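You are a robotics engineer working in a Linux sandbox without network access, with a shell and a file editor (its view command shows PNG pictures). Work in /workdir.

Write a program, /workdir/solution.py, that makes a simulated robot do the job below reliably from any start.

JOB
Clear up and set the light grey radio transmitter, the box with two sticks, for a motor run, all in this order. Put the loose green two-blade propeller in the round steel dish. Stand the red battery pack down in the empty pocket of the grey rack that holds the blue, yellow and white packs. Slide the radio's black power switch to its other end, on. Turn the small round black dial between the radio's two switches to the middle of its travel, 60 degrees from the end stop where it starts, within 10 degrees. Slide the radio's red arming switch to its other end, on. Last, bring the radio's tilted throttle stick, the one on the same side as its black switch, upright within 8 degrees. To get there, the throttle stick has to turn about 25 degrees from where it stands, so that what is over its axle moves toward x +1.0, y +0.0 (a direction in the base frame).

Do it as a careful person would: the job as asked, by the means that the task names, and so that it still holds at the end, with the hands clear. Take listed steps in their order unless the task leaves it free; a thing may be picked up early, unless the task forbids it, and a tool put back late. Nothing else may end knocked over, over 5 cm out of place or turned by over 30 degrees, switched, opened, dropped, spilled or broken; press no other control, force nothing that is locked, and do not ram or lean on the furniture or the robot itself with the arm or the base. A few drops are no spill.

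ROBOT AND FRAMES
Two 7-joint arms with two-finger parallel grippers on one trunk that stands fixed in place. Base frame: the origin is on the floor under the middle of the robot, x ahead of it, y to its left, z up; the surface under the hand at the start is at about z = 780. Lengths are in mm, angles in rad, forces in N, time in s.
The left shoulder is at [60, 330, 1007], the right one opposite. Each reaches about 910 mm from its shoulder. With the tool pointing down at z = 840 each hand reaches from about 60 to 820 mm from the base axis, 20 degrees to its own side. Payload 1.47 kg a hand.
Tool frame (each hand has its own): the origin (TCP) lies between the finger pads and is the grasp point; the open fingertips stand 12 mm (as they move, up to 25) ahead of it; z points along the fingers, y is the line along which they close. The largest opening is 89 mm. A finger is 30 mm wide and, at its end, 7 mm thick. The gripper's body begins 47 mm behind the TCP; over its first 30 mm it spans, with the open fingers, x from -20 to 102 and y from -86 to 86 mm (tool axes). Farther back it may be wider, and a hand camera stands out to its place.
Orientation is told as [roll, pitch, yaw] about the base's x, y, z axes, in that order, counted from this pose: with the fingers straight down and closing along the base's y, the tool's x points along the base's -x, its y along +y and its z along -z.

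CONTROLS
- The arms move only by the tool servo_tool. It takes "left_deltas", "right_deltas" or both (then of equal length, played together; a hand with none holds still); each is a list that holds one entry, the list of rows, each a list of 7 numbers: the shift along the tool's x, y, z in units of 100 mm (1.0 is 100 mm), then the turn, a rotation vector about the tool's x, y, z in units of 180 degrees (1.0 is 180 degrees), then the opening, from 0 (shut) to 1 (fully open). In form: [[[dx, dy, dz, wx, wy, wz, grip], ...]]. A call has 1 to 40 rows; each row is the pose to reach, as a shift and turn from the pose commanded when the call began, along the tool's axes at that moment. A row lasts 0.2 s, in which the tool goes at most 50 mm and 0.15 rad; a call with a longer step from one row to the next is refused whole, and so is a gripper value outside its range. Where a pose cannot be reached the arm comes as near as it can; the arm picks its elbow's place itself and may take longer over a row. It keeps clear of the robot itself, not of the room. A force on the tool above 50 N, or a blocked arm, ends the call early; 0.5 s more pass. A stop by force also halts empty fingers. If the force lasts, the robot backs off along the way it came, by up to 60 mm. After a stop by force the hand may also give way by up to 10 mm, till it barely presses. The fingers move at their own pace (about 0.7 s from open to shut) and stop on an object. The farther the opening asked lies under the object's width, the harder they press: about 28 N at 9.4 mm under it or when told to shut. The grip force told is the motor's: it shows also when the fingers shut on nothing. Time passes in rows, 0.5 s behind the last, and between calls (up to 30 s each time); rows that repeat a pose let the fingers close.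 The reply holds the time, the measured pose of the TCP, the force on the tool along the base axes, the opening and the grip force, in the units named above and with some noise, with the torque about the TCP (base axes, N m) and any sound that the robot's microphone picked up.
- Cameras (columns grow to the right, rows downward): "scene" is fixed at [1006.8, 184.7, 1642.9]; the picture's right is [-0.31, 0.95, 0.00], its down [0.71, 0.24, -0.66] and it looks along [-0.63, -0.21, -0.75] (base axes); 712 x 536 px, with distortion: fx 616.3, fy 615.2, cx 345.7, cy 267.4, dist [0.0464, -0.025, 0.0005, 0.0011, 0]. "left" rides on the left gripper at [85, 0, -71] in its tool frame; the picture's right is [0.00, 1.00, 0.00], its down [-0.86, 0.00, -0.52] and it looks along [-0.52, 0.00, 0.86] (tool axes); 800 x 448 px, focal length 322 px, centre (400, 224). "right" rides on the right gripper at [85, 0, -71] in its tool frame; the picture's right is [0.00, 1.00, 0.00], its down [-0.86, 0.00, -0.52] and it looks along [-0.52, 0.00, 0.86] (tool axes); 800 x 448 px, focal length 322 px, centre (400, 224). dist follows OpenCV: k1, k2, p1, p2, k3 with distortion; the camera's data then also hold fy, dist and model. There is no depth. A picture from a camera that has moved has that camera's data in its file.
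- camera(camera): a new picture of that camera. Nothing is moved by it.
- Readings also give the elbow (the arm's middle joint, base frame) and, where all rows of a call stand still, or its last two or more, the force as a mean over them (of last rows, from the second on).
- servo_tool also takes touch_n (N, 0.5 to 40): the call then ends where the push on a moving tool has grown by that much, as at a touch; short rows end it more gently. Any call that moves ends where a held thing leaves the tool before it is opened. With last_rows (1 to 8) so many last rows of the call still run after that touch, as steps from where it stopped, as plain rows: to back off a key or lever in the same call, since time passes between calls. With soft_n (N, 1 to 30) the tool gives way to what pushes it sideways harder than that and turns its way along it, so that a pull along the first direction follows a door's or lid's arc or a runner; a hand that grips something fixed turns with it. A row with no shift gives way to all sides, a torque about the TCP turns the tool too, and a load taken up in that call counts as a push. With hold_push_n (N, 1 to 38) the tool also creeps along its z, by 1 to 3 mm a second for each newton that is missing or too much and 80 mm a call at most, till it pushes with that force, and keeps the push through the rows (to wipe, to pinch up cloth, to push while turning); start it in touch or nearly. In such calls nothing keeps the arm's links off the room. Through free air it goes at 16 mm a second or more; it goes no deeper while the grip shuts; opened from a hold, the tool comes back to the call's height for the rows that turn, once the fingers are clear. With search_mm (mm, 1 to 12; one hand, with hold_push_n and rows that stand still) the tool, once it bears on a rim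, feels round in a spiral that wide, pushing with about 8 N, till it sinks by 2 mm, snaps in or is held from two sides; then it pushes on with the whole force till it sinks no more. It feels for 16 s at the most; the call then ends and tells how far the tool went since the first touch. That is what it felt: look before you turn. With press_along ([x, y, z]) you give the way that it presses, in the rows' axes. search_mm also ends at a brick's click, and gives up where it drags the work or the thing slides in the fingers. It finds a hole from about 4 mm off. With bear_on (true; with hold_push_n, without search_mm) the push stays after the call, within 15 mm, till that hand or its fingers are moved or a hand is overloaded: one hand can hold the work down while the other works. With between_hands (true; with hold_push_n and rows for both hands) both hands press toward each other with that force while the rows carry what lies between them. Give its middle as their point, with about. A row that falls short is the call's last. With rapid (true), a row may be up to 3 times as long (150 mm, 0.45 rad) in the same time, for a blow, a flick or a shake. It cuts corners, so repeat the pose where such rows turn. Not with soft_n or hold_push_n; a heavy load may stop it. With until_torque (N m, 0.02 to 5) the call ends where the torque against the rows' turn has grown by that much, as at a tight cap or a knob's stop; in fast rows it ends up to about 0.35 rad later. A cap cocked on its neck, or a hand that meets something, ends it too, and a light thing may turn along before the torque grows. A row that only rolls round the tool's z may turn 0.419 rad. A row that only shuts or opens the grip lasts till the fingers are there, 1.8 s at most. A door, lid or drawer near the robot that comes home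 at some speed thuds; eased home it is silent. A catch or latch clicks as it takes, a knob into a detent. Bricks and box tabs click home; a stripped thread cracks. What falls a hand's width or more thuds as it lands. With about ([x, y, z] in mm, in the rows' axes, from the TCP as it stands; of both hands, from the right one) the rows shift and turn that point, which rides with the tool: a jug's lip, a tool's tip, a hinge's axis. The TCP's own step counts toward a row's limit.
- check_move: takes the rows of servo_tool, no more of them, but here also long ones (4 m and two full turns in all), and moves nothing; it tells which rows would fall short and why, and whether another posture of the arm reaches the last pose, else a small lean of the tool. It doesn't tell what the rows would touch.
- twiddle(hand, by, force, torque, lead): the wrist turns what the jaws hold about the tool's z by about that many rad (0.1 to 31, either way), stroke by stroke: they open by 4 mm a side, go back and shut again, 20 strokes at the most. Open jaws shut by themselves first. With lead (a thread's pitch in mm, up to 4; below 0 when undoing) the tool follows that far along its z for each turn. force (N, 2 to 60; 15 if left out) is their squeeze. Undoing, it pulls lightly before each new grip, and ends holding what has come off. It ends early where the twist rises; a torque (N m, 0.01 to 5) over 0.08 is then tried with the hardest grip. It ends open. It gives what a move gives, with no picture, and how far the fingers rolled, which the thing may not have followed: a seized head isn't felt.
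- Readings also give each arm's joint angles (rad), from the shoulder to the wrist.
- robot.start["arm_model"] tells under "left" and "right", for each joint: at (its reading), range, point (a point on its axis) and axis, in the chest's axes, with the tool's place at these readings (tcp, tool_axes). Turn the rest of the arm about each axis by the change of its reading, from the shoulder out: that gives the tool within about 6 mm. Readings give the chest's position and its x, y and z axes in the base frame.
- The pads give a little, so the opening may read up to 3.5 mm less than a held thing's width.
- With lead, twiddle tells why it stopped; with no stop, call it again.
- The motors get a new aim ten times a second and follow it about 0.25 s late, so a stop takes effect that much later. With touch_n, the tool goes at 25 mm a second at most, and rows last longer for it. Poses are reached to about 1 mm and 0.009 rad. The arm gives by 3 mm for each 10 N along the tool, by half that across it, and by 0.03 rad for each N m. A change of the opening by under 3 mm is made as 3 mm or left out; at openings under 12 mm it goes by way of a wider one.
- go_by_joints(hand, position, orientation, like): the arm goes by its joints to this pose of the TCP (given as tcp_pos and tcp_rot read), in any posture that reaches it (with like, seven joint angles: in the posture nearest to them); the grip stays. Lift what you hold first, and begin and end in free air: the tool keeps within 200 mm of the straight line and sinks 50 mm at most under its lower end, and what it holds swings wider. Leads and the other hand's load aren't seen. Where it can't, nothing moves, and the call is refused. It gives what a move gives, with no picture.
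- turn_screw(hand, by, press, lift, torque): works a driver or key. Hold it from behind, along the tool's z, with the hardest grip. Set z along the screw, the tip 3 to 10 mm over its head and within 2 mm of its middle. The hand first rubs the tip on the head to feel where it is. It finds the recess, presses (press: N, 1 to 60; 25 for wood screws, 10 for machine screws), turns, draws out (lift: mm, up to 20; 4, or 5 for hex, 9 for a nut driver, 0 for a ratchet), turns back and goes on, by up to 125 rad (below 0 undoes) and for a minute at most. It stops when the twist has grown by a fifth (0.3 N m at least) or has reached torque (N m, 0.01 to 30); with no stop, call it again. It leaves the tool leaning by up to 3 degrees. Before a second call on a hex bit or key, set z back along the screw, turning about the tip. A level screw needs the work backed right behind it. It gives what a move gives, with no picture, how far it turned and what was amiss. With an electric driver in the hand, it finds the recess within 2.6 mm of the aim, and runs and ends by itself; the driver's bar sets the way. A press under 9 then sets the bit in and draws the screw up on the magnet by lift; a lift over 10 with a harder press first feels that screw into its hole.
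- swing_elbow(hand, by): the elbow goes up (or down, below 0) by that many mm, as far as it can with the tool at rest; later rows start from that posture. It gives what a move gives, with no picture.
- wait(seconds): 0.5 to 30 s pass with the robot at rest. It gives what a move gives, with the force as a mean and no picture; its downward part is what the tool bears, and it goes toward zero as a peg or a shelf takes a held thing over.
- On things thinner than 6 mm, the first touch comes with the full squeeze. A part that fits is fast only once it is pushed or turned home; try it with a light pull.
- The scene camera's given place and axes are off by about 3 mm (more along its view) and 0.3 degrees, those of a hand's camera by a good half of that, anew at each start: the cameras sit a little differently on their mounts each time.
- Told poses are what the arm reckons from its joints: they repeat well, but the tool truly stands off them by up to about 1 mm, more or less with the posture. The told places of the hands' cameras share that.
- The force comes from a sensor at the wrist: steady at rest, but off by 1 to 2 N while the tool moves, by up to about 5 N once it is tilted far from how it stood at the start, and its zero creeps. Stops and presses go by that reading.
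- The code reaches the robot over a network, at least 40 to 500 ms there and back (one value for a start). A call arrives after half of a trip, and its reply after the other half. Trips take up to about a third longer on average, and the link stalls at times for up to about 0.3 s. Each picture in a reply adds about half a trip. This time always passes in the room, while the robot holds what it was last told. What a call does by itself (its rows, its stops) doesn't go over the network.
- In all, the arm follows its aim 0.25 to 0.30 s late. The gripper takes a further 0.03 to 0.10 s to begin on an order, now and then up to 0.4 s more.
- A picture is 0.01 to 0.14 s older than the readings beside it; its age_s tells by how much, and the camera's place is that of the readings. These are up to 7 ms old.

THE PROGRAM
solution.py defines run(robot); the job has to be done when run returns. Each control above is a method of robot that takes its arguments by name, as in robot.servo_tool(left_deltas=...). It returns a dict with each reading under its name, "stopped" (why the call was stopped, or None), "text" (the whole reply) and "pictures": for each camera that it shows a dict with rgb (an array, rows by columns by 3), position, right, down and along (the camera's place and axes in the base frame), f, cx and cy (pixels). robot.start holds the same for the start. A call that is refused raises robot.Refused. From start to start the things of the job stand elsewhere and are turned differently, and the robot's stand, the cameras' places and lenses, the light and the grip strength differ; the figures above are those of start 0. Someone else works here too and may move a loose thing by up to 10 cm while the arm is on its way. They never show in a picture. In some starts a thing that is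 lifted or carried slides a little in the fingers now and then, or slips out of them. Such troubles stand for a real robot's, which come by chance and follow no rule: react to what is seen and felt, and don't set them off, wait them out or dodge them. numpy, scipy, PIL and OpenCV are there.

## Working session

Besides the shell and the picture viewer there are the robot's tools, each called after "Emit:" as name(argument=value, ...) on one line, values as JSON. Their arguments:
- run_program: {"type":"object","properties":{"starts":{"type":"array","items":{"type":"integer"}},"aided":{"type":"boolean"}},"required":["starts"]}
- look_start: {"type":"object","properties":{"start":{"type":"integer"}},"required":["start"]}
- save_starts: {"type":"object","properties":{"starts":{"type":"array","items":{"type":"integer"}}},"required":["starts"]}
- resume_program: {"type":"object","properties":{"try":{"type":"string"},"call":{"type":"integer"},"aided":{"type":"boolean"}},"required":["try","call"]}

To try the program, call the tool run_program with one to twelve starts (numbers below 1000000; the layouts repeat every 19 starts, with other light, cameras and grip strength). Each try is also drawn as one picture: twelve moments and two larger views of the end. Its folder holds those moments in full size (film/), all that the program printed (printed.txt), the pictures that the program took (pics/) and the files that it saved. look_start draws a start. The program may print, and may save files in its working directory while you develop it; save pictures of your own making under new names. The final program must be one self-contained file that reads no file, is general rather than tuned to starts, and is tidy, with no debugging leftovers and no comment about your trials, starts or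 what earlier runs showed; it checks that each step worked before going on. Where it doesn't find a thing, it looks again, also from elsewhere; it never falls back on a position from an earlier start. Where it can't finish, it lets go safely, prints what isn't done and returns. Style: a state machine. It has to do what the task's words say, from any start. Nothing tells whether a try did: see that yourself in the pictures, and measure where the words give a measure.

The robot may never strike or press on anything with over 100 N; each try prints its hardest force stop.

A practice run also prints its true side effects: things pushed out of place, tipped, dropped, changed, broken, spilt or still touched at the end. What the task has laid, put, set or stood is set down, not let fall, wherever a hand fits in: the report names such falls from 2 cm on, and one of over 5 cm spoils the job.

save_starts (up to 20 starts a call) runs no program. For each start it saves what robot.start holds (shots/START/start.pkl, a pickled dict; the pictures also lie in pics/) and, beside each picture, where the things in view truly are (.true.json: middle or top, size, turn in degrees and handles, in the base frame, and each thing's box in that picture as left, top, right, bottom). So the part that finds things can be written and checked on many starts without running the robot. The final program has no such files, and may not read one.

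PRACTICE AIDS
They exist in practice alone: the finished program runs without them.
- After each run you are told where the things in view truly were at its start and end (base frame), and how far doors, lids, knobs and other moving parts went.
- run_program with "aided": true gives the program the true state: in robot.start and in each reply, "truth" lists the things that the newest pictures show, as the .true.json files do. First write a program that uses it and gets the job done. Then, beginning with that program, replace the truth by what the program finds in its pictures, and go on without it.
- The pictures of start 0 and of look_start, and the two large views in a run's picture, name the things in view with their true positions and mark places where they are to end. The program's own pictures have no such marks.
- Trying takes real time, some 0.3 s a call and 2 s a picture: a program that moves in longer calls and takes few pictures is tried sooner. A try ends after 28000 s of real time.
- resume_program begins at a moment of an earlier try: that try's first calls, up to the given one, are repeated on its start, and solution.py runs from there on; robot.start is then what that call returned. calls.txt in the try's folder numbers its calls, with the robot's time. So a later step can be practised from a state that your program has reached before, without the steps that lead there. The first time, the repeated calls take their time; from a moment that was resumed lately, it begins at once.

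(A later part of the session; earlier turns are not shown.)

```bash
cd /workdir && cat src/30_models.py src/40_find.py
```

```text
# ---------------------------------------------------------------------------------- what the things look like
# A model is a table of painted points, a row for each: place, normal, tint, and a rank from 0 to 1
# by which it can be thinned out evenly. Things that stand have their origin on the bench.

BLACK, DARK, GREY, WHITE = (42, 42, 45), (70, 70, 72), (135, 135, 140), (200, 200, 200)
RED, ORANGE, YELLOW, GREEN, BLUE = (190, 62, 55), (200, 125, 40), (195, 165, 50), (55, 145, 78), (65, 120, 190)
BENCH, DISPLAY = (76, 93, 84), (155, 175, 160)
REDDER, GREENER, BLUER, YELLOWER, ORANGER, DARKER = (0, 1, 0), (0, -1, 0), (0, -0.4, 1), (0, 0, -1), (0, 1, -1), (-1, 0, 0)

PACK_SIZE = np.array([33.0, 38.0, 72.0])
POCKET_FLOOR, POCKET_PITCH, RACK_TOP = 6.0, 60.0, 28.0
DISH_FLOOR, DISH_FLOOR_RADIUS, DISH_RIM, DISH_RIM_RADIUS = 14.0, 62.0, 43.0, 75.0
RADIO_FACE, KNOB_TOP, DIAL_TOP = 42.0, 53.0, 57.0
SWITCH_X, SWITCH_MIDDLE, DIAL_STOP = 10.0, 54.0, np.radians(60)
BOTTLE_HEIGHT = 230.0
THROTTLE_PIVOT, STICK_LENGTH = np.array([-46.0, 52.0, 38.0]), 42.0


def scatter(count, first, second):
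    """Two coordinates spread evenly over their spans, as are any first few of them."""
    fraction = (np.outer([0.7548777, 0.5698403], np.arange(count)) + 0.5) % 1
    return np.interp(fraction[0], (0, 1), first), np.interp(fraction[1], (0, 1), second)


def face(place, normal, colour, *marks):
    """Points of one colour; each mark is a mask of points and the colour that those have instead."""
    points = np.stack(np.broadcast_arrays(*place), -1)
    rgb = np.tile(colour, (len(points), 1))
    for where, paint in marks:
        rgb[where] = paint
    return np.c_[points, np.broadcast_to(normal, points.shape), tint(rgb), np.linspace(0, 1, len(points), endpoint=False)]


def moved(model, shift, turn=np.eye(3)):
    return np.c_[model[:, :3] @ turn.T + shift, model[:, 3:6] @ turn.T, model[:, 6:]]


def outline(length, width, height, count, sides=range(4)):
    """The bench round a box: beside its foot on the near sides, and past its top on the far sides."""
    parts = []
    for side in sides:
        out, half = np.roll([length / 2, width / 2], side)
        x, y = scatter(count, (out + 1, out + 12), (-half, half))
        strips = np.r_[face((x, y, 0), (1, 0, 0), BENCH), face((x, y, height), (-1, 0, 0), BENCH)]
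        parts.append(moved(strips, 0, turned(2, side * TAU / 4)))
    return np.concatenate(parts)


def propeller_model():
    x, y = scatter(900, (-46, 46), (-13, 13))
    blades = np.hypot((np.abs(x) - 21) / 17, y / 5.2) < 1
    return face((x, y, 6), UP, BENCH, (blades | (np.hypot(x, y) < 5.5), GREEN))


def pack_model(colour):
    """A battery pack about its middle."""
    x, y = scatter(500, (-15, 15), (-18, 18))
    ends = [face((x, y, 36), UP, BLACK, ((np.abs(x) < 6.2) & (np.abs(y) < 17), colour)), face((x, y, -36), -UP, BLACK)[:200]]
    u, z = scatter(250, (-1, 1), (-35, 34))
    band, label = (z > 23) & (z < 31), (z > 3) & (z < 17)
    half = np.r_[face((16, 18 * u, z), (1, 0, 0), BLACK, (band, colour)),
                 face((15 * u, 18.5, z), (0, 1, 0), BLACK, (z < 3, DARK), (band | label, colour))]
    return np.concatenate(ends + [half, moved(half, 0, turned(2, np.pi))])


def racked_pack_model(colour, pocket):
    pack = pack_model(colour)
    return moved(pack[pack[:, 2] > 15], (pocket * POCKET_PITCH, 0, POCKET_FLOOR + PACK_SIZE[2] / 2))


def rack_model():
    """The rack about its empty pocket, with the other packs along x."""
    x, y = scatter(900, (-30, 30), (-31, 31))
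    return np.r_[face((x, y, RACK_TOP - 2), UP, GREY, ((np.abs(x) < 19) & (np.abs(y) < 21), BLACK)),
                 outline(60, 62, RACK_TOP, 150, sides=(1, 2, 3)),
                 racked_pack_model(BLUE, 1), racked_pack_model(YELLOW, 2), racked_pack_model(WHITE, 3)]


def radio_model():
    """The radio about its dial, with the aerial along x."""
    x, y = scatter(6000, (-112, -5), (-83, 83))
    edge = np.maximum(np.abs(x + 91.9) - 12.9, np.abs(y) - 35)
    gimbal = np.hypot(x - THROTTLE_PIVOT[0], np.abs(y) - THROTTLE_PIVOT[1])
    panel = face((x, y, RADIO_FACE), UP, GREY, (edge < 0, DARK), (edge < -1.6, DISPLAY), (gimbal < 24.8, BLACK))
    x, y = scatter(900, (-5, 28), (-83, 83))
    controls = (np.hypot(x, y) < 9) | ((np.abs(x - 10) < 5) & (np.abs(np.abs(y) - 54) < 13))
    return np.r_[panel[(gimbal > 17) | (panel[:, 9] < 0.2)], face((x, y, RADIO_FACE + 3), UP, GREY, (controls, DARK)),
                 moved(outline(147, 172, RADIO_FACE, 250), (-43, 0, 0))]


def bottle_model():
    height, angle = scatter(900, (0, 1), (0, TAU))
    out = np.stack([np.cos(angle), np.sin(angle), 0 * angle], -1)
    z = height * BOTTLE_HEIGHT
    radius = np.interp(z, (0, 105, 145, BOTTLE_HEIGHT), (30, 30, 13, 13))
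    body = face((out * radius[:, None] + np.outer(z, UP)).T, out, WHITE, ((z > 160) & (z < 180), ORANGE))
    return np.r_[body[z < 215], face((out * (40 + 15 * height[:, None]) + UP * 20).T, UP, BENCH)[:300]]


def held_pack_model():
    """The pack as the hand's camera sees it: between black fingers, its lower part against the bench."""
    y, z = scatter(1200, (-24, 24), (-44, 34))
    beside = (np.abs(y) > 18) & (z < -10)
    front = face((15.8, y, z), (1, 0, 0), BLACK, (beside | (z < -35.5), BENCH))[(np.abs(y) < 18) | (z < -10)]
    y, z = scatter(500, (-22, 22), (19, 34))
    band = face((16.5, y, z), (1, 0, 0), BLACK, ((z > 23) & (z < 31) & (np.abs(y) < 18.7), RED))
    x, y = scatter(700, (-14, 14), (-20, 20))
    return np.r_[front[front[:, 2] < 19], band, face((x, y, 36), UP, BLACK, ((np.abs(x) < 6.2) & (np.abs(y) < 17), RED))]


def switch_model(colour):
    """The half of a switch's knob that is seen against the panel and not against its slot."""
    x, y = scatter(400, (0.5, 6), (-12, 12))
    return face((x, y, KNOB_TOP), UP, GREY, (np.abs(y) < 6, colour))


def dial_model():
    """The dial's top, with its mark along x."""
    x, y = scatter(2500, (-10, 10), (-10, 10))
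    top = face((x, y, DIAL_TOP), UP, BLACK, ((x > 1.5) & (np.abs(y) < 1.1), WHITE))
    return top[np.hypot(x, y) < 8]


def stick_model():
    """A stick's light top against its gimbal, upright over the pivot."""
    x, y = scatter(800, (-8, 8), (-8, 8))
    return face((x, y, STICK_LENGTH), UP, BLACK, (np.hypot(x, y) < 5.2, GREY))[np.hypot(x, y) < 8]


class Thing(NamedTuple):
    """Something to be found on the bench.

    `spots` stand out from what is around them (place, radius, change of tint), `boxes` enclose the
    thing (span in x, span in y, height), and a match of `sure` or more leaves no doubt that it is seen.
    """
    name: str
    model: np.ndarray
    spots: list
    boxes: list
    sure: float


def resting_pack(turn, spot):
    length, width, height = np.abs(turn @ PACK_SIZE)
    model = np.r_[moved(pack_model(RED), UP * height / 2, turn), outline(length, width, height, 100)]
    return Thing("red pack", model, [(spot, 10, REDDER)], [((-length / 2, length / 2), (-width / 2, width / 2), height)], 0.68)


PROPELLER = Thing("green propeller", propeller_model(), [((0, 0, 6), 12, GREENER)], [], 0.55)
DISH = Thing("steel dish", None, [], [((-70, 70), (-70, 70), DISH_RIM)], 0.6)
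BOTTLE = Thing("spray bottle", bottle_model(), [((0, 0, 170), 14, ORANGER)],
               [((-45, 45), (-45, 45), BOTTLE_HEIGHT)], 0.55)
PACK = resting_pack(np.eye(3), (0, 0, 70))
PACK_ON_SIDE = resting_pack(turned(1, TAU / 4), (27, 0, 30))
PACK_ON_LABEL = resting_pack(turned(1, TAU / 4) @ turned(2, TAU / 4), (18, 0, 35))
SEATED_PACK = Thing("red pack", racked_pack_model(RED, 0), [], [], 0.68)
RACK = Thing("rack", rack_model(), [((POCKET_PITCH, 0, 74), 10, BLUER), ((2 * POCKET_PITCH, 0, 74), 10, YELLOWER)],
             [((-30, 210), (-31, 31), RACK_TOP), ((43, 197), (-19, 19), 78)], 0.68)
RADIO = Thing("radio", radio_model(), [((-46, side * 52, RADIO_FACE), 22, DARKER) for side in (-1, 1)],
              [((-116, 70), (-86, 86), DIAL_TOP), ((-70, -35), (-58, 58), 81)], 0.68)


# ---------------------------------------------------------------------------------- finding things

PLAN_STEP = 2.5


class Sighting(NamedTuple):
    """Where a thing is on the bench, and how well the picture matched it."""
    thing: Thing
    pose: np.ndarray
    match: float

    @property
    def yaw(self):
        return self.pose[2]

    def point(self, x=0.0, y=0.0, z=0.0):
        return at_height(self.pose, 0) + turned(2, self.yaw) @ [x, y, z]

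    def middle(self):
        return self.point(np.mean(self.thing.boxes[0][0])) if self.thing.boxes else self.point()

    def is_near(self, other, distance):
        return np.linalg.norm((self.pose - other.pose) * [1, 1, 50]) < distance

    def gaps(self, points):
        """How far points are from the boxes round the thing; less than zero inside."""
        local = (points - self.point()) @ turned(2, self.yaw)
        gaps = np.full(points.shape[:-1], np.inf)
        for (back, front), (right, left), top in self.thing.boxes:
            outside = np.maximum(local - [front, left, top], [back, right, -np.inf] - local)
            gaps = np.minimum(gaps, np.linalg.norm(np.maximum(outside, 0), axis=-1) + np.minimum(outside.max(-1), 0))
        return gaps


def on_bench(poses):
    """The turns and origins of poses given as x, y and yaw."""
    return turned(2, poses[:, 2]), np.c_[poses[:, :2], np.full(len(poses), BENCH_Z)]


def sample(view, model, turns, origins):
    """For each placing and point of a model: the colour there, whether it faces the camera and whether it is in clear view."""
    back = turns.transpose(0, 2, 1)
    points = model[:, :3] @ back + origins[:, None]
    seen, clear = view.read(view.project(points))
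    return seen, np.sum(model[:, 3:6] @ back * unit(view.position - points), -1) > 0.08, clear


def likeness(view, model, turns, origins):
    """For each placing of a model, how well its colours agree with the picture: 1 at best."""
    seen, facing, clear = sample(view, model, turns, origins)
    weight = (facing & clear)[..., None].astype(np.float32)
    count = weight.sum(1, keepdims=True) + 1e-3
    seen, painted = ((colours - (colours * weight).sum(1, keepdims=True) / count) * weight * np.float32([1, 1.4, 1.4])
                     for colours in (seen, model[:, 6:9].astype(np.float32)))
    shared, seen_power, painted_power = (np.einsum("mnc,mnc->m", a, b) for a, b in ((seen, painted), (seen, seen), (painted, painted)))
    agreement = shared / (0.7 * np.sqrt(seen_power * painted_power) + 0.15 * (seen_power + painted_power) + 1e-3)
    return agreement * np.interp(count.ravel() / (facing.sum(1) + 1), (0.1, 0.35, 0.7, 1), (0, 0.85, 0.97, 1))


def climb(rate, starts, steps, rounds):
    """Pattern search for the highest rating from several starts at once. Returns the ends and their ratings, best first."""
    best = np.array(starts, float)
    steps = np.tile(np.array(steps, float), (len(best), 1))
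    pattern = corners(*[(0, -1, 1)] * best.shape[1])
    for _ in range(rounds):
        trials = best[:, None] + steps[:, None] * pattern
        ratings = rate(trials.reshape(-1, best.shape[1])).reshape(len(best), -1)
        choice = ratings.argmax(1)
        best = trials[np.arange(len(best)), choice]
        steps[choice == 0] /= 2
    order = np.argsort(-ratings.max(1))
    return best[order], ratings.max(1)[order]


def plan_view(view, height):
    """The picture spread out over the level at a height: the places, their colours and which of them show."""
    x, y = np.meshgrid(np.arange(120, 980, PLAN_STEP), np.arange(-780, 780, PLAN_STEP), indexing="ij")
    places = np.stack([x, y, np.full_like(x, BENCH_Z + height)], -1)
    return places, *view.read(view.project(places))


def find_spots(view, height, radius, change):
    """Places at a height where the picture has a spot of that size and change of tint."""
    places, colours, clear = plan_view(view, height)
    level, clear = (colours @ np.float32(change)) * clear, clear.astype(np.float32)
    inner, outer = (cv2.GaussianBlur(level, (0, 0), size) / (cv2.GaussianBlur(clear, (0, 0), size) + 1e-4)
                    for size in np.array([0.6, 1.6]) * radius / PLAN_STEP)
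    response = (inner - outer) * clear
    rows, columns = np.nonzero((response >= cv2.dilate(response, np.ones((9, 9)))) & (response > 0))
    return places[rows, columns, :2][np.argsort(-response[rows, columns])[:14]]


def settle(view, thing, starts):
    """The best sighting of a thing near any of these poses."""
    sparse = thing.model[thing.model[:, 9] < 400 / len(thing.model)]
    steps = np.array([1, 1, 2 / np.ptp(thing.model[:, 0])])
    poses, _ = climb(lambda poses: likeness(view, sparse, *on_bench(poses)), starts, 6 * steps, 8)
    poses, matches = climb(lambda poses: likeness(view, thing.model, *on_bench(poses)), poses[:2], steps, 8)
    return Sighting(thing, poses[0], matches[0])


def search(view, thing):
    """The best sighting of a thing anywhere in a picture."""
    if thing is DISH:
        return search_dish(view)
    yaws = np.arange(40) * TAU / 40
    sparse = thing.model[thing.model[:, 9] < 400 / len(thing.model)]
    starts = []
    for place, radius, change in thing.spots:
        for rank, spot in enumerate(find_spots(view, place[2], radius, change)):
            poses = np.c_[spot - (turned(2, yaws) @ place)[:, :2], yaws]
            matches = likeness(view, sparse, *on_bench(poses))
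            bests = np.flatnonzero((matches >= np.roll(matches, 1)) & (matches >= np.roll(matches, -1)))
            starts += [(matches[best] + 0.2 / (1 + rank), poses[best]) for best in bests]
    starts.sort(key=lambda start: -start[0])
    return settle(view, thing, [pose for _, pose in starts[:20]] or [np.zeros(3)])


def follow(view, last):
    """The best sighting close to the last one, by the parts of the thing that should show there."""
    if last.thing is DISH:
        return search_dish(view)
    _, facing, clear = sample(view, last.thing.model, *on_bench(last.pose[None]))
    part = last.thing.model[(facing & clear)[0]]
    if len(part) < 100:
        return last._replace(match=0.0)
    steps = np.array([1, 1, 1 / 80])
    poses, matches = climb(lambda poses: likeness(view, part, *on_bench(poses)), [last.pose], steps, 12)
    return Sighting(last.thing, poses[0], matches[0])


def circle_votes(view, height, radius):
    """For each place at a height, how much of a circle round it runs along edges in the picture."""
    places, colours, clear = plan_view(view, height)
    colours = cv2.GaussianBlur(colours, (0, 0), 0.6)
    slope = cv2.Sobel(colours, cv2.CV_32F, 1, 0) + 1j * cv2.Sobel(colours, cv2.CV_32F, 0, 1)
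    grain = np.sum(slope ** 2, -1) / (np.sum(np.abs(slope) ** 2, -1) + 0.05) * cv2.erode(np.uint8(clear), np.ones((5, 5)))
    span = np.arange(-(radius // PLAN_STEP) - 3, radius // PLAN_STEP + 4) * PLAN_STEP
    offset = span + 1j * span[:, None]
    circle = np.exp(2j * np.angle(offset) - ((np.abs(offset) - radius) / 3) ** 2)
    circle /= np.abs(circle).sum()
    return places, sum(cv2.filter2D(np.float32(part(grain)), -1, np.float32(part(circle))) for part in (np.real, np.imag))


def search_dish(view):
    """Steel mirrors what is around it, so the dish is told by the circles of its rim and floor."""
    places, rim = circle_votes(view, DISH_RIM, DISH_RIM_RADIUS)
    votes = rim + circle_votes(view, DISH_FLOOR, DISH_FLOOR_RADIUS)[1]
    best = np.unravel_index(votes.argmax(), votes.shape)
    return Sighting(DISH, places[best] * [1, 1, 0], 0.6 * votes[best])


def read_switch(view, radio, side, colour):
    """Where a switch's knob stands along the radio's y."""
    places = side * np.arange(42, 66.1, 0.5)
    origins = np.array([radio.point(SWITCH_X, y) for y in places])
    matches = likeness(view, switch_model(colour), turned(2, np.full(len(places), radio.yaw)), origins)
    return places[matches.argmax()], matches.max()


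def read_dial(view, radio):
    """The angle from the radio's x to the dial's mark."""
    model = dial_model()
    starts = [radio.pose + [0, 0, angle] for angle in np.radians(np.arange(-75, 76, 15))]
    poses, matches = climb(lambda poses: likeness(view, model, *on_bench(poses)), starts, [0.5, 0.5, 0.06], 12)
    return poses[0, 2] - radio.yaw, matches[0]


def read_stick(view, radio):
    """The throttle stick's tilt toward the radio's x."""
    tilts = np.radians(np.arange(-32, 32.1, 0.5))
    origins = np.tile(radio.point(*THROTTLE_PIVOT), (len(tilts), 1))
    matches = likeness(view, stick_model(), turned(2, radio.yaw) @ turned(1, tilts), origins)
    return tilts[matches.argmax()], matches.max()


def green_in_dish(view, dish):
    """The area within the dish that is bright green."""
    places, colours, clear = plan_view(view, DISH_FLOOR + 6)
    redness = colours[clear & (np.linalg.norm(places - dish.point(), axis=-1) < DISH_RIM_RADIUS - 5), 1]
    return np.sum(redness < np.median(redness) - 0.4) * PLAN_STEP ** 2


def in_hand(holds):
    """The turns and origins, in the tool frame, of packs held with these offsets along x and z and turns about y."""
    return turned(1, holds[..., 2]) * [1, -1, -1], holds[..., :2] @ np.eye(3)[::2]


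def read_hold(view, tool, last):
    """How the pack sits between the fingers, given how it sat last."""
    model = held_pack_model()

    def rate(holds):
        turns, origins = in_hand(holds)
        slid = np.linalg.norm((holds - last) * [1, 1, 40], axis=1)
        return likeness(view, model, tool.axes @ turns, tool.position + origins @ tool.axes.T) - (slid / 70) ** 2

    starts = last + corners((0, -8, 8), (0, -6, 8, 16), np.linspace(-0.45, 0.45, 7))
    holds, matches = climb(rate, starts[np.argsort(-rate(starts))[:8]], [2, 2, 0.05], 20)
    return holds[0] if matches[0] > 0.45 else last
```

```bash
cd /workdir && cat src/50_hand.py
```

```text
# ---------------------------------------------------------------------------------- moving a hand

FULL_OPENING = 89.0
CLEARANCE = 12.0
CLUTTER_HEIGHT = 100.0


class Setback(Exception):
    """Something went otherwise than planned; the step can be begun again."""


class Pose(NamedTuple):
    """A pose of the tool. At no lean the fingers point down; a lean tips them toward the yaw's heading."""
    position: np.ndarray
    yaw: float
    lean: float

    @property
    def axes(self):
        return turned(2, self.yaw) @ turned(1, -self.lean) * [-1, 1, -1]

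    def place(self, points):
        return self.position + points @ self.axes.T

    def raised(self, by):
        return self._replace(position=self.position + UP * by)


def tips_at(point, yaw, lean):
    """The pose that has the shut fingertips over a point, their lowest edge level with it."""
    pose = Pose(point + UP * 15 * abs(np.sin(lean)), yaw, lean)
    return pose._replace(position=pose.place(-25 * UP))


def pack_at(foot, yaw, hold):
    """The pose in which a pack, held like this, stands upright on a point."""
    pose = Pose(foot + UP * PACK_SIZE[2] / 2, yaw, hold[2])
    return pose._replace(position=pose.place(-in_hand(hold)[1]))


def pack_corners(hold, margin=0.0):
    turn, origin = in_hand(hold)
    return origin + corners(*[(-half, half) for half in PACK_SIZE / 2 + margin]) @ turn.T


def hand_points(opening):
    """Points on the outside of the fingers, the gripper's body, its camera and the wrist, in the tool frame."""
    finger, knuckle = opening / 2 + 9, opening / 3 + 56
    return np.r_[corners((-15, 0, 15), (-finger, finger), [25]), corners((-17, 17), (-finger - 9, finger + 9), [-5]),
                 corners((-20, 20), (-knuckle, -40, 0, 40, knuckle), (-47, -77)), corners((60, 102), (-25, 0, 25), (-47, -95)),
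                 corners((-40, 0, 40), (-55, 0, 55), (-100, -150, -200, -250))]


def crowding(poses, points, obstacles):
    """How far points of the tool frame come into the clearance round the bench's things."""
    placed = np.array([pose.place(points) for pose in poses])
    return max([0.0] + [CLEARANCE - obstacle.gaps(placed).min() for obstacle in obstacles])


class Hand:
    def __init__(self, robot, side):
        self.robot, self.side, self.reading = robot, side, robot.start
        self.outward = 1 if side == "left" else -1
        self.shoulder = np.add(robot.start["chest position"], robot.start["arm_model"][side]["point"][0])
        self.rest = Pose(at_height(self.shoulder + [270, 0, 0], 320), 0.6 * self.outward, 0.0)
        self.opening = FULL_OPENING
        self.hold = None
        self.mount = np.zeros(3)
        self.aim_at_reading()

    def told(self, name):
        return np.array(self.reading[f"{self.side}_{name}"])

    @property
    def pose(self):
        _, pitch, yaw = self.told("tcp_rot")
        return Pose(self.told("tcp_pos"), yaw, -pitch)

    @property
    def holds(self):
        return self.opening == 0 and self.told("grip_width") > 4

    def measured_axes(self):
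        return Rotation.from_euler("xyz", self.told("tcp_rot")).as_matrix() * [-1, 1, -1]

    def aim_at_reading(self):
        """`aim` is the pose last asked for; rows count from `origin` and `axes`, the robot's own idea of it."""
        self.aim, self.origin, self.axes = self.pose, self.told("tcp_pos"), self.measured_axes()

    def calibrate(self, picture):
        shift, quality = mount_error(picture, self.told("grip_width"))
        if quality > 0.5:
            self.mount = shift
        return quality > 0.5

    def look(self, picture=None):
        """A view from the hand's camera, without what the fingers and a held pack hide. Updates the hold on the pack."""
        view = View(picture or self.robot.camera(camera=self.side)["pictures"][self.side], self.mount)
        bodies = finger_bodies(self.told("grip_width"))
        if self.holds and self.hold is not None:
            self.hold = read_hold(view, self.pose, self.hold)
            bodies.append(np.r_[pack_corners(self.hold, 2), pack_corners(self.hold, 2) - [60, 0, 0]])
        for body in bodies:
            view.hide(self.pose.place(body))
        return view

    def bearing(self, position):
        return np.arctan2(position[1] - self.shoulder[1], position[0] - self.shoulder[0])

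    def winding(self, pose):
        """How far the last joint is turned from its stop, which lies where the tool heads away from the shoulder."""
        return (pose.yaw - self.bearing(pose.position)) % TAU

    def strain(self, pose):
        """A cost for a pose that is near the end of the arm's reach or of its last joint, or that leans."""
        wrist = pose.place(-247 * UP) - self.shoulder
        along = wrist @ pose.axes[:, 2]
        slack = 649 - np.hypot(along, np.linalg.norm(wrist - along * pose.axes[:, 2]) - 76)
        return max(0, 30 - slack) + 60 * max(0, 0.45 - abs(wrap(self.winding(pose)))) + 20 * abs(pose.lean)

    def leg(self, start, goal, step, turn_step=0.13, unwind=False):
        """Poses on the straight way to a goal. With `unwind` the tool turns the way that doesn't cross the last joint's stop."""
        turn = wrap(goal.yaw - start.yaw)
        if unwind:
            swing = wrap(self.bearing(goal.position) - self.bearing(start.position))
            turn = self.winding(goal) - self.winding(start) + swing
        shift, tip = goal.position - start.position, goal.lean - start.lean
        count = int(max(np.linalg.norm(shift) / step, np.hypot(turn, tip) / turn_step)) + 1
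        return [Pose(start.position + shift * part, start.yaw + turn * part, start.lean + tip * part)
                for part in np.arange(1, count + 1) / count]

    def route(self, start, goal, obstacles, lowest=CLUTTER_HEIGHT, step=40, turn_step=0.13):
        """Poses that lead up, across and down to a goal, as low as is clear of the obstacles and no lower than `lowest`."""
        points = hand_points(self.opening)
        if self.holds and self.hold is not None:
            points = np.r_[points, pack_corners(self.hold)]
        for height in lowest + np.array([0, 25, 50, 90, 140, 200]):
            first, last = (pose.raised(max(0, BENCH_Z + height - pose.place(points)[:, 2].min())) for pose in (start, goal))
            across = self.leg(first, last, 15, unwind=True)
            if crowding(across, points, obstacles) <= crowding([goal], points, obstacles):
                break
        return self.leg(start, first, step) + self.leg(first, last, step, turn_step, unwind=True) + self.leg(last, goal, step)

    def rows(self, poses):
        rows = [[*(pose.position - self.origin) @ self.axes / 100,
                 *Rotation.from_matrix(self.axes.T @ pose.axes).as_rotvec() / np.pi, self.opening / FULL_OPENING] for pose in poses]
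        return {f"{self.side}_deltas": [np.array(rows).tolist()]}

    def can_follow(self, poses):
        spaced = [poses[index] for index in np.unique(np.linspace(0, len(poses) - 1, 40).astype(int))]
        try:
            return "fall short" not in self.robot.check_move(**self.rows(spaced))["text"]
        except self.robot.Refused:
            return False

    def follow(self, poses, **options):
        """Moves through poses. Returns False after a touch that was asked for; any other stop is a setback."""
        poses = poses + poses[-1:]
        for first in range(0, len(poses), 40):
            part = poses[first:first + 40]
            self.reading = self.robot.servo_tool(**self.rows(part), **options)
            stopped, miss = self.reading["stopped"], self.pose.position - part[-1].position
            if stopped and "as much as was asked" in stopped:
                way = unit(part[-1].position - self.aim.position)
                self.aim = part[-1]._replace(position=part[-1].position + way * (miss @ way))
                self.origin = self.aim.position
                return False
            if stopped or np.linalg.norm(miss) > 8:
                self.aim_at_reading()
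                raise Setback(stopped or f"the {self.side} hand fell short of its aim")
            twist = Rotation.from_matrix(part[-1].axes.T @ self.measured_axes()).as_rotvec()
            self.aim, self.origin = part[-1], part[-1].position + 0.5 * miss
            self.axes = self.aim.axes @ Rotation.from_rotvec(0.3 * twist).as_matrix()
        return True

    def move(self, *goals, step=30, **options):
        starts = (self.aim, *goals)
        return self.follow([pose for start, goal in zip(starts, goals) for pose in self.leg(start, goal, step)], **options)

    def travel(self, goal, obstacles, lowest=CLUTTER_HEIGHT):
        self.follow(self.route(self.aim, goal, obstacles, lowest, step=22 if self.holds else 40))

    def lower(self, goal):
        """Goes down to a pose that should be free, and stops at any touch."""
        self.move(goal.raised(self.aim.position[2] - goal.position[2]))
        if not self.move(goal, step=4, touch_n=4):
            raise Setback("the hand touched something on its way down")

    def set_down(self, goal, force):
        """Lowers what is held until it is borne. Returns how far above the goal that was."""
        if self.move(goal.raised(8), step=4, touch_n=force):
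            self.move(goal.raised(-6), step=1.5, touch_n=force)
        return self.pose.position[2] - goal.position[2]

    def grip(self, opening):
        self.opening = opening
        self.follow([self.aim] * 3)
        return self.told("grip_width")
```

```bash
cd /workdir && cat src/60_job.py
```

```text
# ---------------------------------------------------------------------------------- the job

class State(Enum):
    SURVEY = auto()
    TAKE_PROPELLER = auto()
    LAY_PROPELLER = auto()
    CHECK_DISH = auto()
    TAKE_PACK = auto()
    STAND_PACK_UP = auto()
    SEAT_PACK = auto()
    CHECK_RACK = auto()
    CHECK_RADIO = auto()
    SWITCH_POWER = auto()
    TURN_DIAL = auto()
    SWITCH_ARMING = auto()
    RAISE_THROTTLE = auto()
    DONE = auto()


STEPS = ("put the propeller in the dish", "stand the red pack in the rack", "slide the power switch on",
         "turn the dial to the middle", "slide the arming switch on", "bring the throttle stick upright")
RADIO_STATES = (State.SWITCH_POWER, State.TURN_DIAL, State.SWITCH_ARMING, State.RAISE_THROTTLE)
SWITCHES = {State.SWITCH_POWER: (1, BLACK), State.SWITCH_ARMING: (-1, RED)}
MOST_VISITS = 7
EITHER_WAY, LEANS = (0, np.pi), (0, 0.1, -0.1, 0.2, -0.2, 0.3, -0.3)
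ALL_ROUND = np.arange(12) * TAU / 12


class Job:
    """The state machine. Each state is the method of the same name, and returns the next state."""

    def __init__(self, robot):
        self.robot = robot
        self.hands = [Hand(robot, side) for side in ("left", "right")]
        self.hand = self.hands[0]
        self.visits = Counter()
        self.steps_done = 0
        self.seen = {}
        self.wide_views = []
        self.switch_starts = {}
        self.dial_angle = self.stick_tilt = None

    def run(self):
        state, trouble = State.SURVEY, "it didn't work"
        while state is not State.DONE:
            self.visits[state] += 1
            if self.visits[state] > MOST_VISITS * (3 if state is State.CHECK_RADIO else 1):
                print(f"Stopped at {state.name}: {trouble}. Not done: {'; '.join(STEPS[self.steps_done:])}.")
                break
            try:
                state = getattr(self, state.name.lower())()
            except (Setback, self.robot.Refused) as setback:
                trouble = str(setback)
                print(f"{state.name}: {trouble}")
                state = State.CHECK_RADIO if state in RADIO_STATES else state
                self.attempt(self.back_off)
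        else:
            print("All steps are done.")
        self.attempt(self.let_go)
        self.attempt(self.park)

    def attempt(self, action):
        try:
            action()
        except (Setback, self.robot.Refused) as setback:
            print(f"{action.__name__}: {setback}")

    def back_off(self):
        height = self.hand.aim.position[2] - BENCH_Z
        if height < 130:
            self.hand.move(self.hand.aim.raised(min(130 - height, 25 if self.hand.holds else 90)), step=15)

    def let_go(self):
        """Sets down whatever is still held, on the freest part of the bench nearby."""
        hand = self.hand
        if hand.holds:
            pose = hand.aim._replace(position=at_height(self.free_places(hand.aim.position)[0], 150))
            self.attempt(lambda: hand.travel(pose, self.obstacles()))
            hand.move(hand.aim.raised(BENCH_Z + 20 - hand.aim.position[2]), step=3, touch_n=4)
            hand.grip(hand.told("grip_width") + 25)

    def park(self):
        if self.hand.aim is not self.hand.rest:
            self.hand.travel(self.hand.rest, self.obstacles())
            self.hand.aim = self.hand.rest

    # Planning

    def obstacles(self, but=None):
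        return [sighting for name, sighting in self.seen.items() if name != but]

    def free_places(self, near):
        """Places on the open bench, those first that are close to a point and well away from everything else."""
        places = corners(np.arange(280, 500, 30), np.arange(-400, 450, 30), [BENCH_Z + 20])
        room = np.min([np.full(len(places), 130)] + [obstacle.gaps(places) for obstacle in self.obstacles(PACK.name)], 0)
        return places[np.argsort(np.linalg.norm(places - at_height(near, 20), axis=1) - 4 * room)] - 20 * UP

    def choose(self, plan, choices, opening, but=None):
        """Takes the hand and the choice whose plan, a list of poses, is easiest and within reach. Returns the choice."""
        points, obstacles = hand_points(opening), self.obstacles(but)
        options = []
        for choice in choices:
            poses = plan(*choice)
            crowded = sum(crowding([pose], points, obstacles) for pose in poses)
            for hand in [self.hand] if self.hand.holds else self.hands:
                turning = np.abs(np.diff([hand.winding(pose) for pose in [hand.aim] + poses])).sum()
                distance = np.linalg.norm(poses[0].position - hand.shoulder) / 100
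                cost = 3 * crowded + sum(map(hand.strain, poses)) + turning + distance + 3 * (hand is not self.hand)
                options.append((cost, hand, choice, poses))
        for _, hand, choice, poses in sorted(options, key=lambda option: option[0])[:12]:
            if hand is not self.hand:
                self.park()
                self.hand = hand
            way = [pose for start, goal in zip([hand.aim] + poses, poses) for pose in hand.route(start, goal, obstacles, 50)]
            if hand.can_follow(way):
                return choice
        raise Setback("no hand reaches there")

    # Looking

    def scene_view(self):
        return View(self.robot.camera(camera="scene")["pictures"]["scene"])

    def view_from_above(self, point, height=230):
        aside = 90 if self.hand.holds else 0

        def plan(yaw, lean, back):
            return [Pose(at_height(point, height) - turned(2, yaw) @ [back, aside, 0], yaw, lean)]

        choice = self.choose(plan, itertools.product(ALL_ROUND, (0, 0.2, -0.2), [25]), FULL_OPENING)
        self.hand.travel(*plan(*choice), self.obstacles())
        return self.hand.look()

    def likely_places(self, things):
        """Where to look for a thing: where it was last, where wide views suggest, and then all over the bench."""
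        if things[0].name in self.seen:
            yield self.seen.pop(things[0].name).middle()
        hints = [search(view, thing) for view in [self.scene_view()] + self.wide_views for thing in things]
        support = [sum(other.match for other in hints if np.linalg.norm(other.middle() - hint.middle()) < 40) for hint in hints]
        yield from (hints[index].middle() for index in np.argsort(support)[::-1][:5])
        yield from corners((340, 560), (-400, -130, 130, 400), [BENCH_Z])

    def locate(self, *things):
        """Finds a thing, in any of its forms, with a hand's camera from above."""
        tried = []
        for place in self.likely_places(things):
            if any(np.linalg.norm(place - other) < 50 for other in tried):
                continue
            tried.append(place)
            try:
                view = self.view_from_above(place, 230 + 30 * (len(tried) > 1))
            except Setback:
                continue
            best = max((search(view, thing) for thing in things), key=lambda sighting: sighting.match)
            if best.match >= best.thing.sure:
                self.seen[best.thing.name] = best
                return best
        raise Setback(f"the {things[0].name} isn't to be seen")

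    def look_again(self, last, view=None):
        """Where a thing is now, from where the hand is."""
        view = view or self.hand.look()
        seen, elsewhere = follow(view, last), search(view, last.thing)
        if elsewhere.match > max(last.thing.sure, seen.match + 0.03):
            seen = elsewhere
        if seen.match < 0.75 * last.thing.sure:
            raise Setback(f"the {last.thing.name} isn't where it was")
        self.seen[last.thing.name] = seen
        return seen

    def approach(self, sighting, plan, choices, opening, hover):
        """Hovers over the first pose of the best plan until the thing stays put, then goes down to it. Returns the plan."""
        choices, name = list(choices), sighting.thing.name
        for _ in range(4):
            choice = self.choose(lambda *choice: plan(sighting, *choice), choices, opening, but=name)
            self.hand.opening = opening
            self.hand.travel(plan(sighting, *choice)[0].raised(hover), self.obstacles())
            last, sighting = sighting, self.look_again(sighting)
            if sighting.is_near(last, 10):
                break
        else:
            raise Setback(f"the {name} keeps moving")
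        poses = plan(sighting, *choice)
        self.hand.lower(poses[0])
        if not self.look_again(sighting).is_near(sighting, 7):
            raise Setback(f"the {name} has moved")
        return poses

    # States

    def survey(self):
        """Calibrates the hands' cameras, and looks over the bench for what must not be knocked."""
        views = [View(self.robot.start["pictures"]["scene"])]
        for self.hand in self.hands:
            self.hand.move(self.hand.aim.raised(max(0, self.hand.rest.position[2] - self.hand.aim.position[2])))
            self.park()
            picture = self.robot.camera(camera=self.hand.side)["pictures"][self.hand.side]
            if not self.hand.calibrate(picture):
                self.hand.calibrate(self.robot.start["pictures"][self.hand.side])
            views.append(self.hand.look(picture))
        self.wide_views = views[1:]
        for thing in (BOTTLE, RADIO, RACK, PACK):
            best = max((search(view, thing) for view in views), key=lambda sighting: sighting.match)
            if best.match >= thing.sure:
                self.seen[thing.name] = best
        self.locate(DISH)
        return State.TAKE_PROPELLER

    def take_propeller(self):
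        dish = self.seen.get(DISH.name) or self.locate(DISH)

        def plan(propeller, turn, lean, yaw_at_dish):
            return [tips_at(propeller.point(z=2), propeller.yaw + turn, lean), tips_at(dish.point(z=DISH_RIM + 15), yaw_at_dish, lean)]

        self.approach(self.locate(PROPELLER), plan, itertools.product(EITHER_WAY, LEANS[:5], ALL_ROUND[::2]), opening=40, hover=80)
        if not 5 < self.hand.grip(0) < 16:
            self.hand.grip(40)
            raise Setback("the fingers missed the propeller")
        return State.LAY_PROPELLER

    def lay_propeller(self):
        hand, lean = self.hand, self.hand.aim.lean
        if not hand.holds:
            return State.CHECK_DISH
        dish = self.seen.get(DISH.name) or self.locate(DISH)

        def plan(yaw):
            return [tips_at(dish.point(z=DISH_FLOOR + 2), yaw, lean)]

        choice = self.choose(plan, zip(hand.aim.yaw + ALL_ROUND), 12, but=DISH.name)
        hand.travel(plan(*choice)[0].raised(DISH_RIM), self.obstacles(), lowest=DISH_RIM + 15)
        last = self.seen.pop(DISH.name)
        dish = self.look_again(last)
        if not dish.is_near(last, 10):
            raise Setback("the dish has moved")
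        if not -4 < hand.set_down(*plan(*choice), force=3) < 20:
            raise Setback("the propeller didn't reach the dish's floor")
        hand.grip(30)
        return State.CHECK_DISH

    def check_dish(self):
        self.back_off()
        self.hand.grip(FULL_OPENING)
        dish = self.locate(DISH)
        if green_in_dish(self.hand.look(), dish) < 300:
            return State.TAKE_PROPELLER
        self.steps_done = 1
        self.locate(RACK)
        return State.TAKE_PACK

    def take_pack(self):
        rack = self.seen.get(RACK.name) or self.locate(RACK)
        pack = self.locate(PACK, PACK_ON_SIDE, PACK_ON_LABEL)
        upright = pack.thing is PACK

        def hold_for(lean):
            """Standing, the pack is taken near its top; lying, the fingers come in at a slant past its top end."""
            return np.r_[(turned(1, lean) @ ([0, 0, 22] if upright else [-12, 0, 14]))[::2], lean]

        def plan_standing(pack, turn, lean, turn_at_rack):
            return [pack_at(pack.point(), pack.yaw + turn, hold_for(lean)),
                    pack_at(rack.point(z=POCKET_FLOOR), rack.yaw + turn_at_rack, hold_for(lean))]

        def plan_lying(pack, slant):
            return [Pose(pack.point(14, 0, 30), pack.yaw, -slant)]

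        if upright:
            poses = self.approach(pack, plan_standing, itertools.product(EITHER_WAY, LEANS, EITHER_WAY), opening=70, hover=80)
        else:
            poses = self.approach(pack, plan_lying, zip(np.radians([55, 48, 62])), opening=66, hover=70)
        if not 29 < self.hand.grip(0) < 42:
            self.hand.grip(70)
            raise Setback("the fingers missed the pack")
        self.hand.hold = hold_for(poses[0].lean + (0 if upright else TAU / 4))
        return State.SEAT_PACK if upright else State.STAND_PACK_UP

    def stand_pack_up(self):
        hand = self.hand
        if not hand.holds:
            return State.TAKE_PACK
        obstacles = self.obstacles(PACK.name)

        def plan(place, yaw):
            return [pack_at(place, yaw, hand.hold)]

        places = self.free_places(hand.aim.position)[:40:8]
        place, yaw = self.choose(plan, itertools.product(places, hand.aim.yaw + ALL_ROUND), 66, but=PACK.name)
        hand.travel(plan(place, yaw)[0].raised(30), obstacles, lowest=30)
        self.seen[PACK.name] = Sighting(PACK, np.r_[place[:2], yaw], 0.0)
        if hand.set_down(*plan(place, yaw), force=4) > 12:
            raise Setback("the pack didn't reach the bench")
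        hand.grip(66)
        hand.move(hand.aim.raised(80))
        return State.TAKE_PACK

    def seat_pack(self):
        hand = self.hand
        if not hand.holds:
            self.seen[PACK.name] = Sighting(PACK, np.r_[hand.aim.position[:2], 0], 0.0)
            return State.CHECK_RACK
        self.seen.pop(PACK.name, None)
        rack = self.seen.get(RACK.name) or self.locate(RACK)

        def plan(turn):
            return [pack_at(rack.point(z=POCKET_FLOOR), rack.yaw + turn, hand.hold)]

        choice = self.choose(plan, zip(EITHER_WAY), 38)
        hand.travel(plan(*choice)[0].raised(RACK_TOP + 16), self.obstacles(), lowest=RACK_TOP + 22)
        for _ in range(3):
            view = hand.look()
            goal, = plan(*choice)
            if np.linalg.norm((goal.position - hand.aim.position)[:2]) < 2 and abs(goal.lean - hand.aim.lean) < 0.04:
                break
            hand.move(goal.raised(RACK_TOP + 10), step=10)
        seen = follow(view, rack)
        if seen.match < 0.55 or not seen.is_near(rack, 5):
            if not self.locate(RACK).is_near(rack, 4):
                raise Setback("the rack has moved")
            hand.travel(goal.raised(RACK_TOP + 10), self.obstacles())
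        hand.move(goal.raised(hand.aim.position[2] - goal.position[2]))
        if hand.set_down(goal, force=6) > 8:
            del self.seen[RACK.name]
            raise Setback("the pack didn't go down into the pocket")
        hand.grip(60)
        return State.CHECK_RACK

    def check_rack(self):
        self.back_off()
        self.hand.grip(FULL_OPENING)
        rack = self.seen.get(RACK.name) or self.locate(RACK)
        view = self.view_from_above(rack.point(POCKET_PITCH / 2), 190)
        rack = self.look_again(rack, view)
        pack = follow(view, rack._replace(thing=SEATED_PACK))
        if pack.match < SEATED_PACK.sure or not pack.is_near(rack, 8):
            return State.TAKE_PACK
        self.seen[RACK.name] = rack._replace(thing=RACK._replace(boxes=[((-30, 210), (-31, 31), 78)]))
        self.seen.pop(PACK.name, None)
        self.steps_done = 2
        return State.CHECK_RADIO

    def check_radio(self):
        """Reads the radio's controls from above, and goes on with the first that isn't set."""
        radio = self.seen.pop(RADIO.name, None) or self.locate(RADIO)

        def plan(lean):
            return [Pose(radio.point(-5, 10, 190), radio.yaw, lean)]

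        self.seen[RADIO.name] = radio
        choice = self.choose(plan, zip(LEANS), FULL_OPENING)
        self.back_off()
        self.hand.opening = FULL_OPENING
        self.hand.travel(*plan(*choice), self.obstacles())
        view = self.hand.look()
        last = self.seen.pop(RADIO.name)
        radio = self.look_again(last, view)
        if not radio.is_near(last, 15):
            return State.CHECK_RADIO
        readings = [read_switch(view, radio, *SWITCHES[State.SWITCH_POWER]), read_dial(view, radio),
                    read_switch(view, radio, *SWITCHES[State.SWITCH_ARMING]), read_stick(view, radio)]
        if min(match for _, match in readings) < 0.5:
            raise Setback("the radio's controls can't be made out")
        (power, _), (self.dial_angle, _), (arming, _), (self.stick_tilt, _) = readings
        are_set = [self.is_slid(State.SWITCH_POWER, power), abs(self.dial_angle) < np.radians(6),
                   self.is_slid(State.SWITCH_ARMING, arming), abs(self.stick_tilt) < np.radians(4.5)]
        first = (are_set + [False]).index(False)
        self.steps_done = 2 + first
        return (*RADIO_STATES, State.DONE)[first]

    def is_slid(self, switch, place):
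        """Whether a switch's knob is at the other end from where it was first seen."""
        offset = place - SWITCHES[switch][0] * SWITCH_MIDDLE
        return offset * self.switch_starts.setdefault(switch, np.sign(offset)) < -2.5

    def slide(self, switch):
        """Pushes a switch's knob over with the side of the shut fingers."""
        middle, end = SWITCHES[switch][0] * SWITCH_MIDDLE, self.switch_starts[switch]
        further = 0.7 * min(self.visits[switch] - 1, 3)

        def plan(radio, lean):
            return [tips_at(radio.point(SWITCH_X, middle + end * offset, RADIO_FACE + 5), radio.yaw, lean) for offset in (23, 8 - further, 13)]

        _, pushed, clear = self.approach(self.seen[RADIO.name], plan, zip(LEANS[:5]), opening=0, hover=53)
        self.hand.move(pushed, clear, step=2)
        return State.CHECK_RADIO

    def switch_power(self):
        return self.slide(State.SWITCH_POWER)

    def switch_arming(self):
        return self.slide(State.SWITCH_ARMING)

    def turn_dial(self):
        at_stop = abs(abs(self.dial_angle) - DIAL_STOP) < np.radians(12)
        turn = -np.sign(self.dial_angle) * DIAL_STOP if at_stop else -self.dial_angle

        def plan(radio, yaw, lean):
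            return [tips_at(radio.point(z=RADIO_FACE + 5), radio.yaw + yaw + turn * part, lean) for part in np.linspace(0, 1, 4)]

        poses = self.approach(self.seen[RADIO.name], plan, itertools.product(ALL_ROUND, LEANS[:5]), opening=34, hover=53)
        if self.hand.grip(13) > 15:
            self.hand.move(*poses[1:])
        self.hand.grip(34)
        return State.CHECK_RADIO

    def raise_throttle(self):
        """Pushes the stick's knob with the edge of the shut fingers."""
        side = np.sign(self.stick_tilt)
        upright = 20.3 - 0.7 * min(self.visits[State.RAISE_THROTTLE] - 1, 3)
        start = upright + STICK_LENGTH * abs(np.sin(self.stick_tilt)) + 11

        def plan(radio, lean):
            return [tips_at(radio.point(*THROTTLE_PIVOT + [side * offset, 0, STICK_LENGTH - 12]), radio.yaw, lean)
                    for offset in (start, upright, upright + 9)]

        _, pushed, clear = self.approach(self.seen[RADIO.name], plan, zip(LEANS[:5]), opening=0, hover=35)
        self.hand.move(pushed, clear, step=2)
        return State.CHECK_RADIO


def run(robot):
    Job(robot).run()
```

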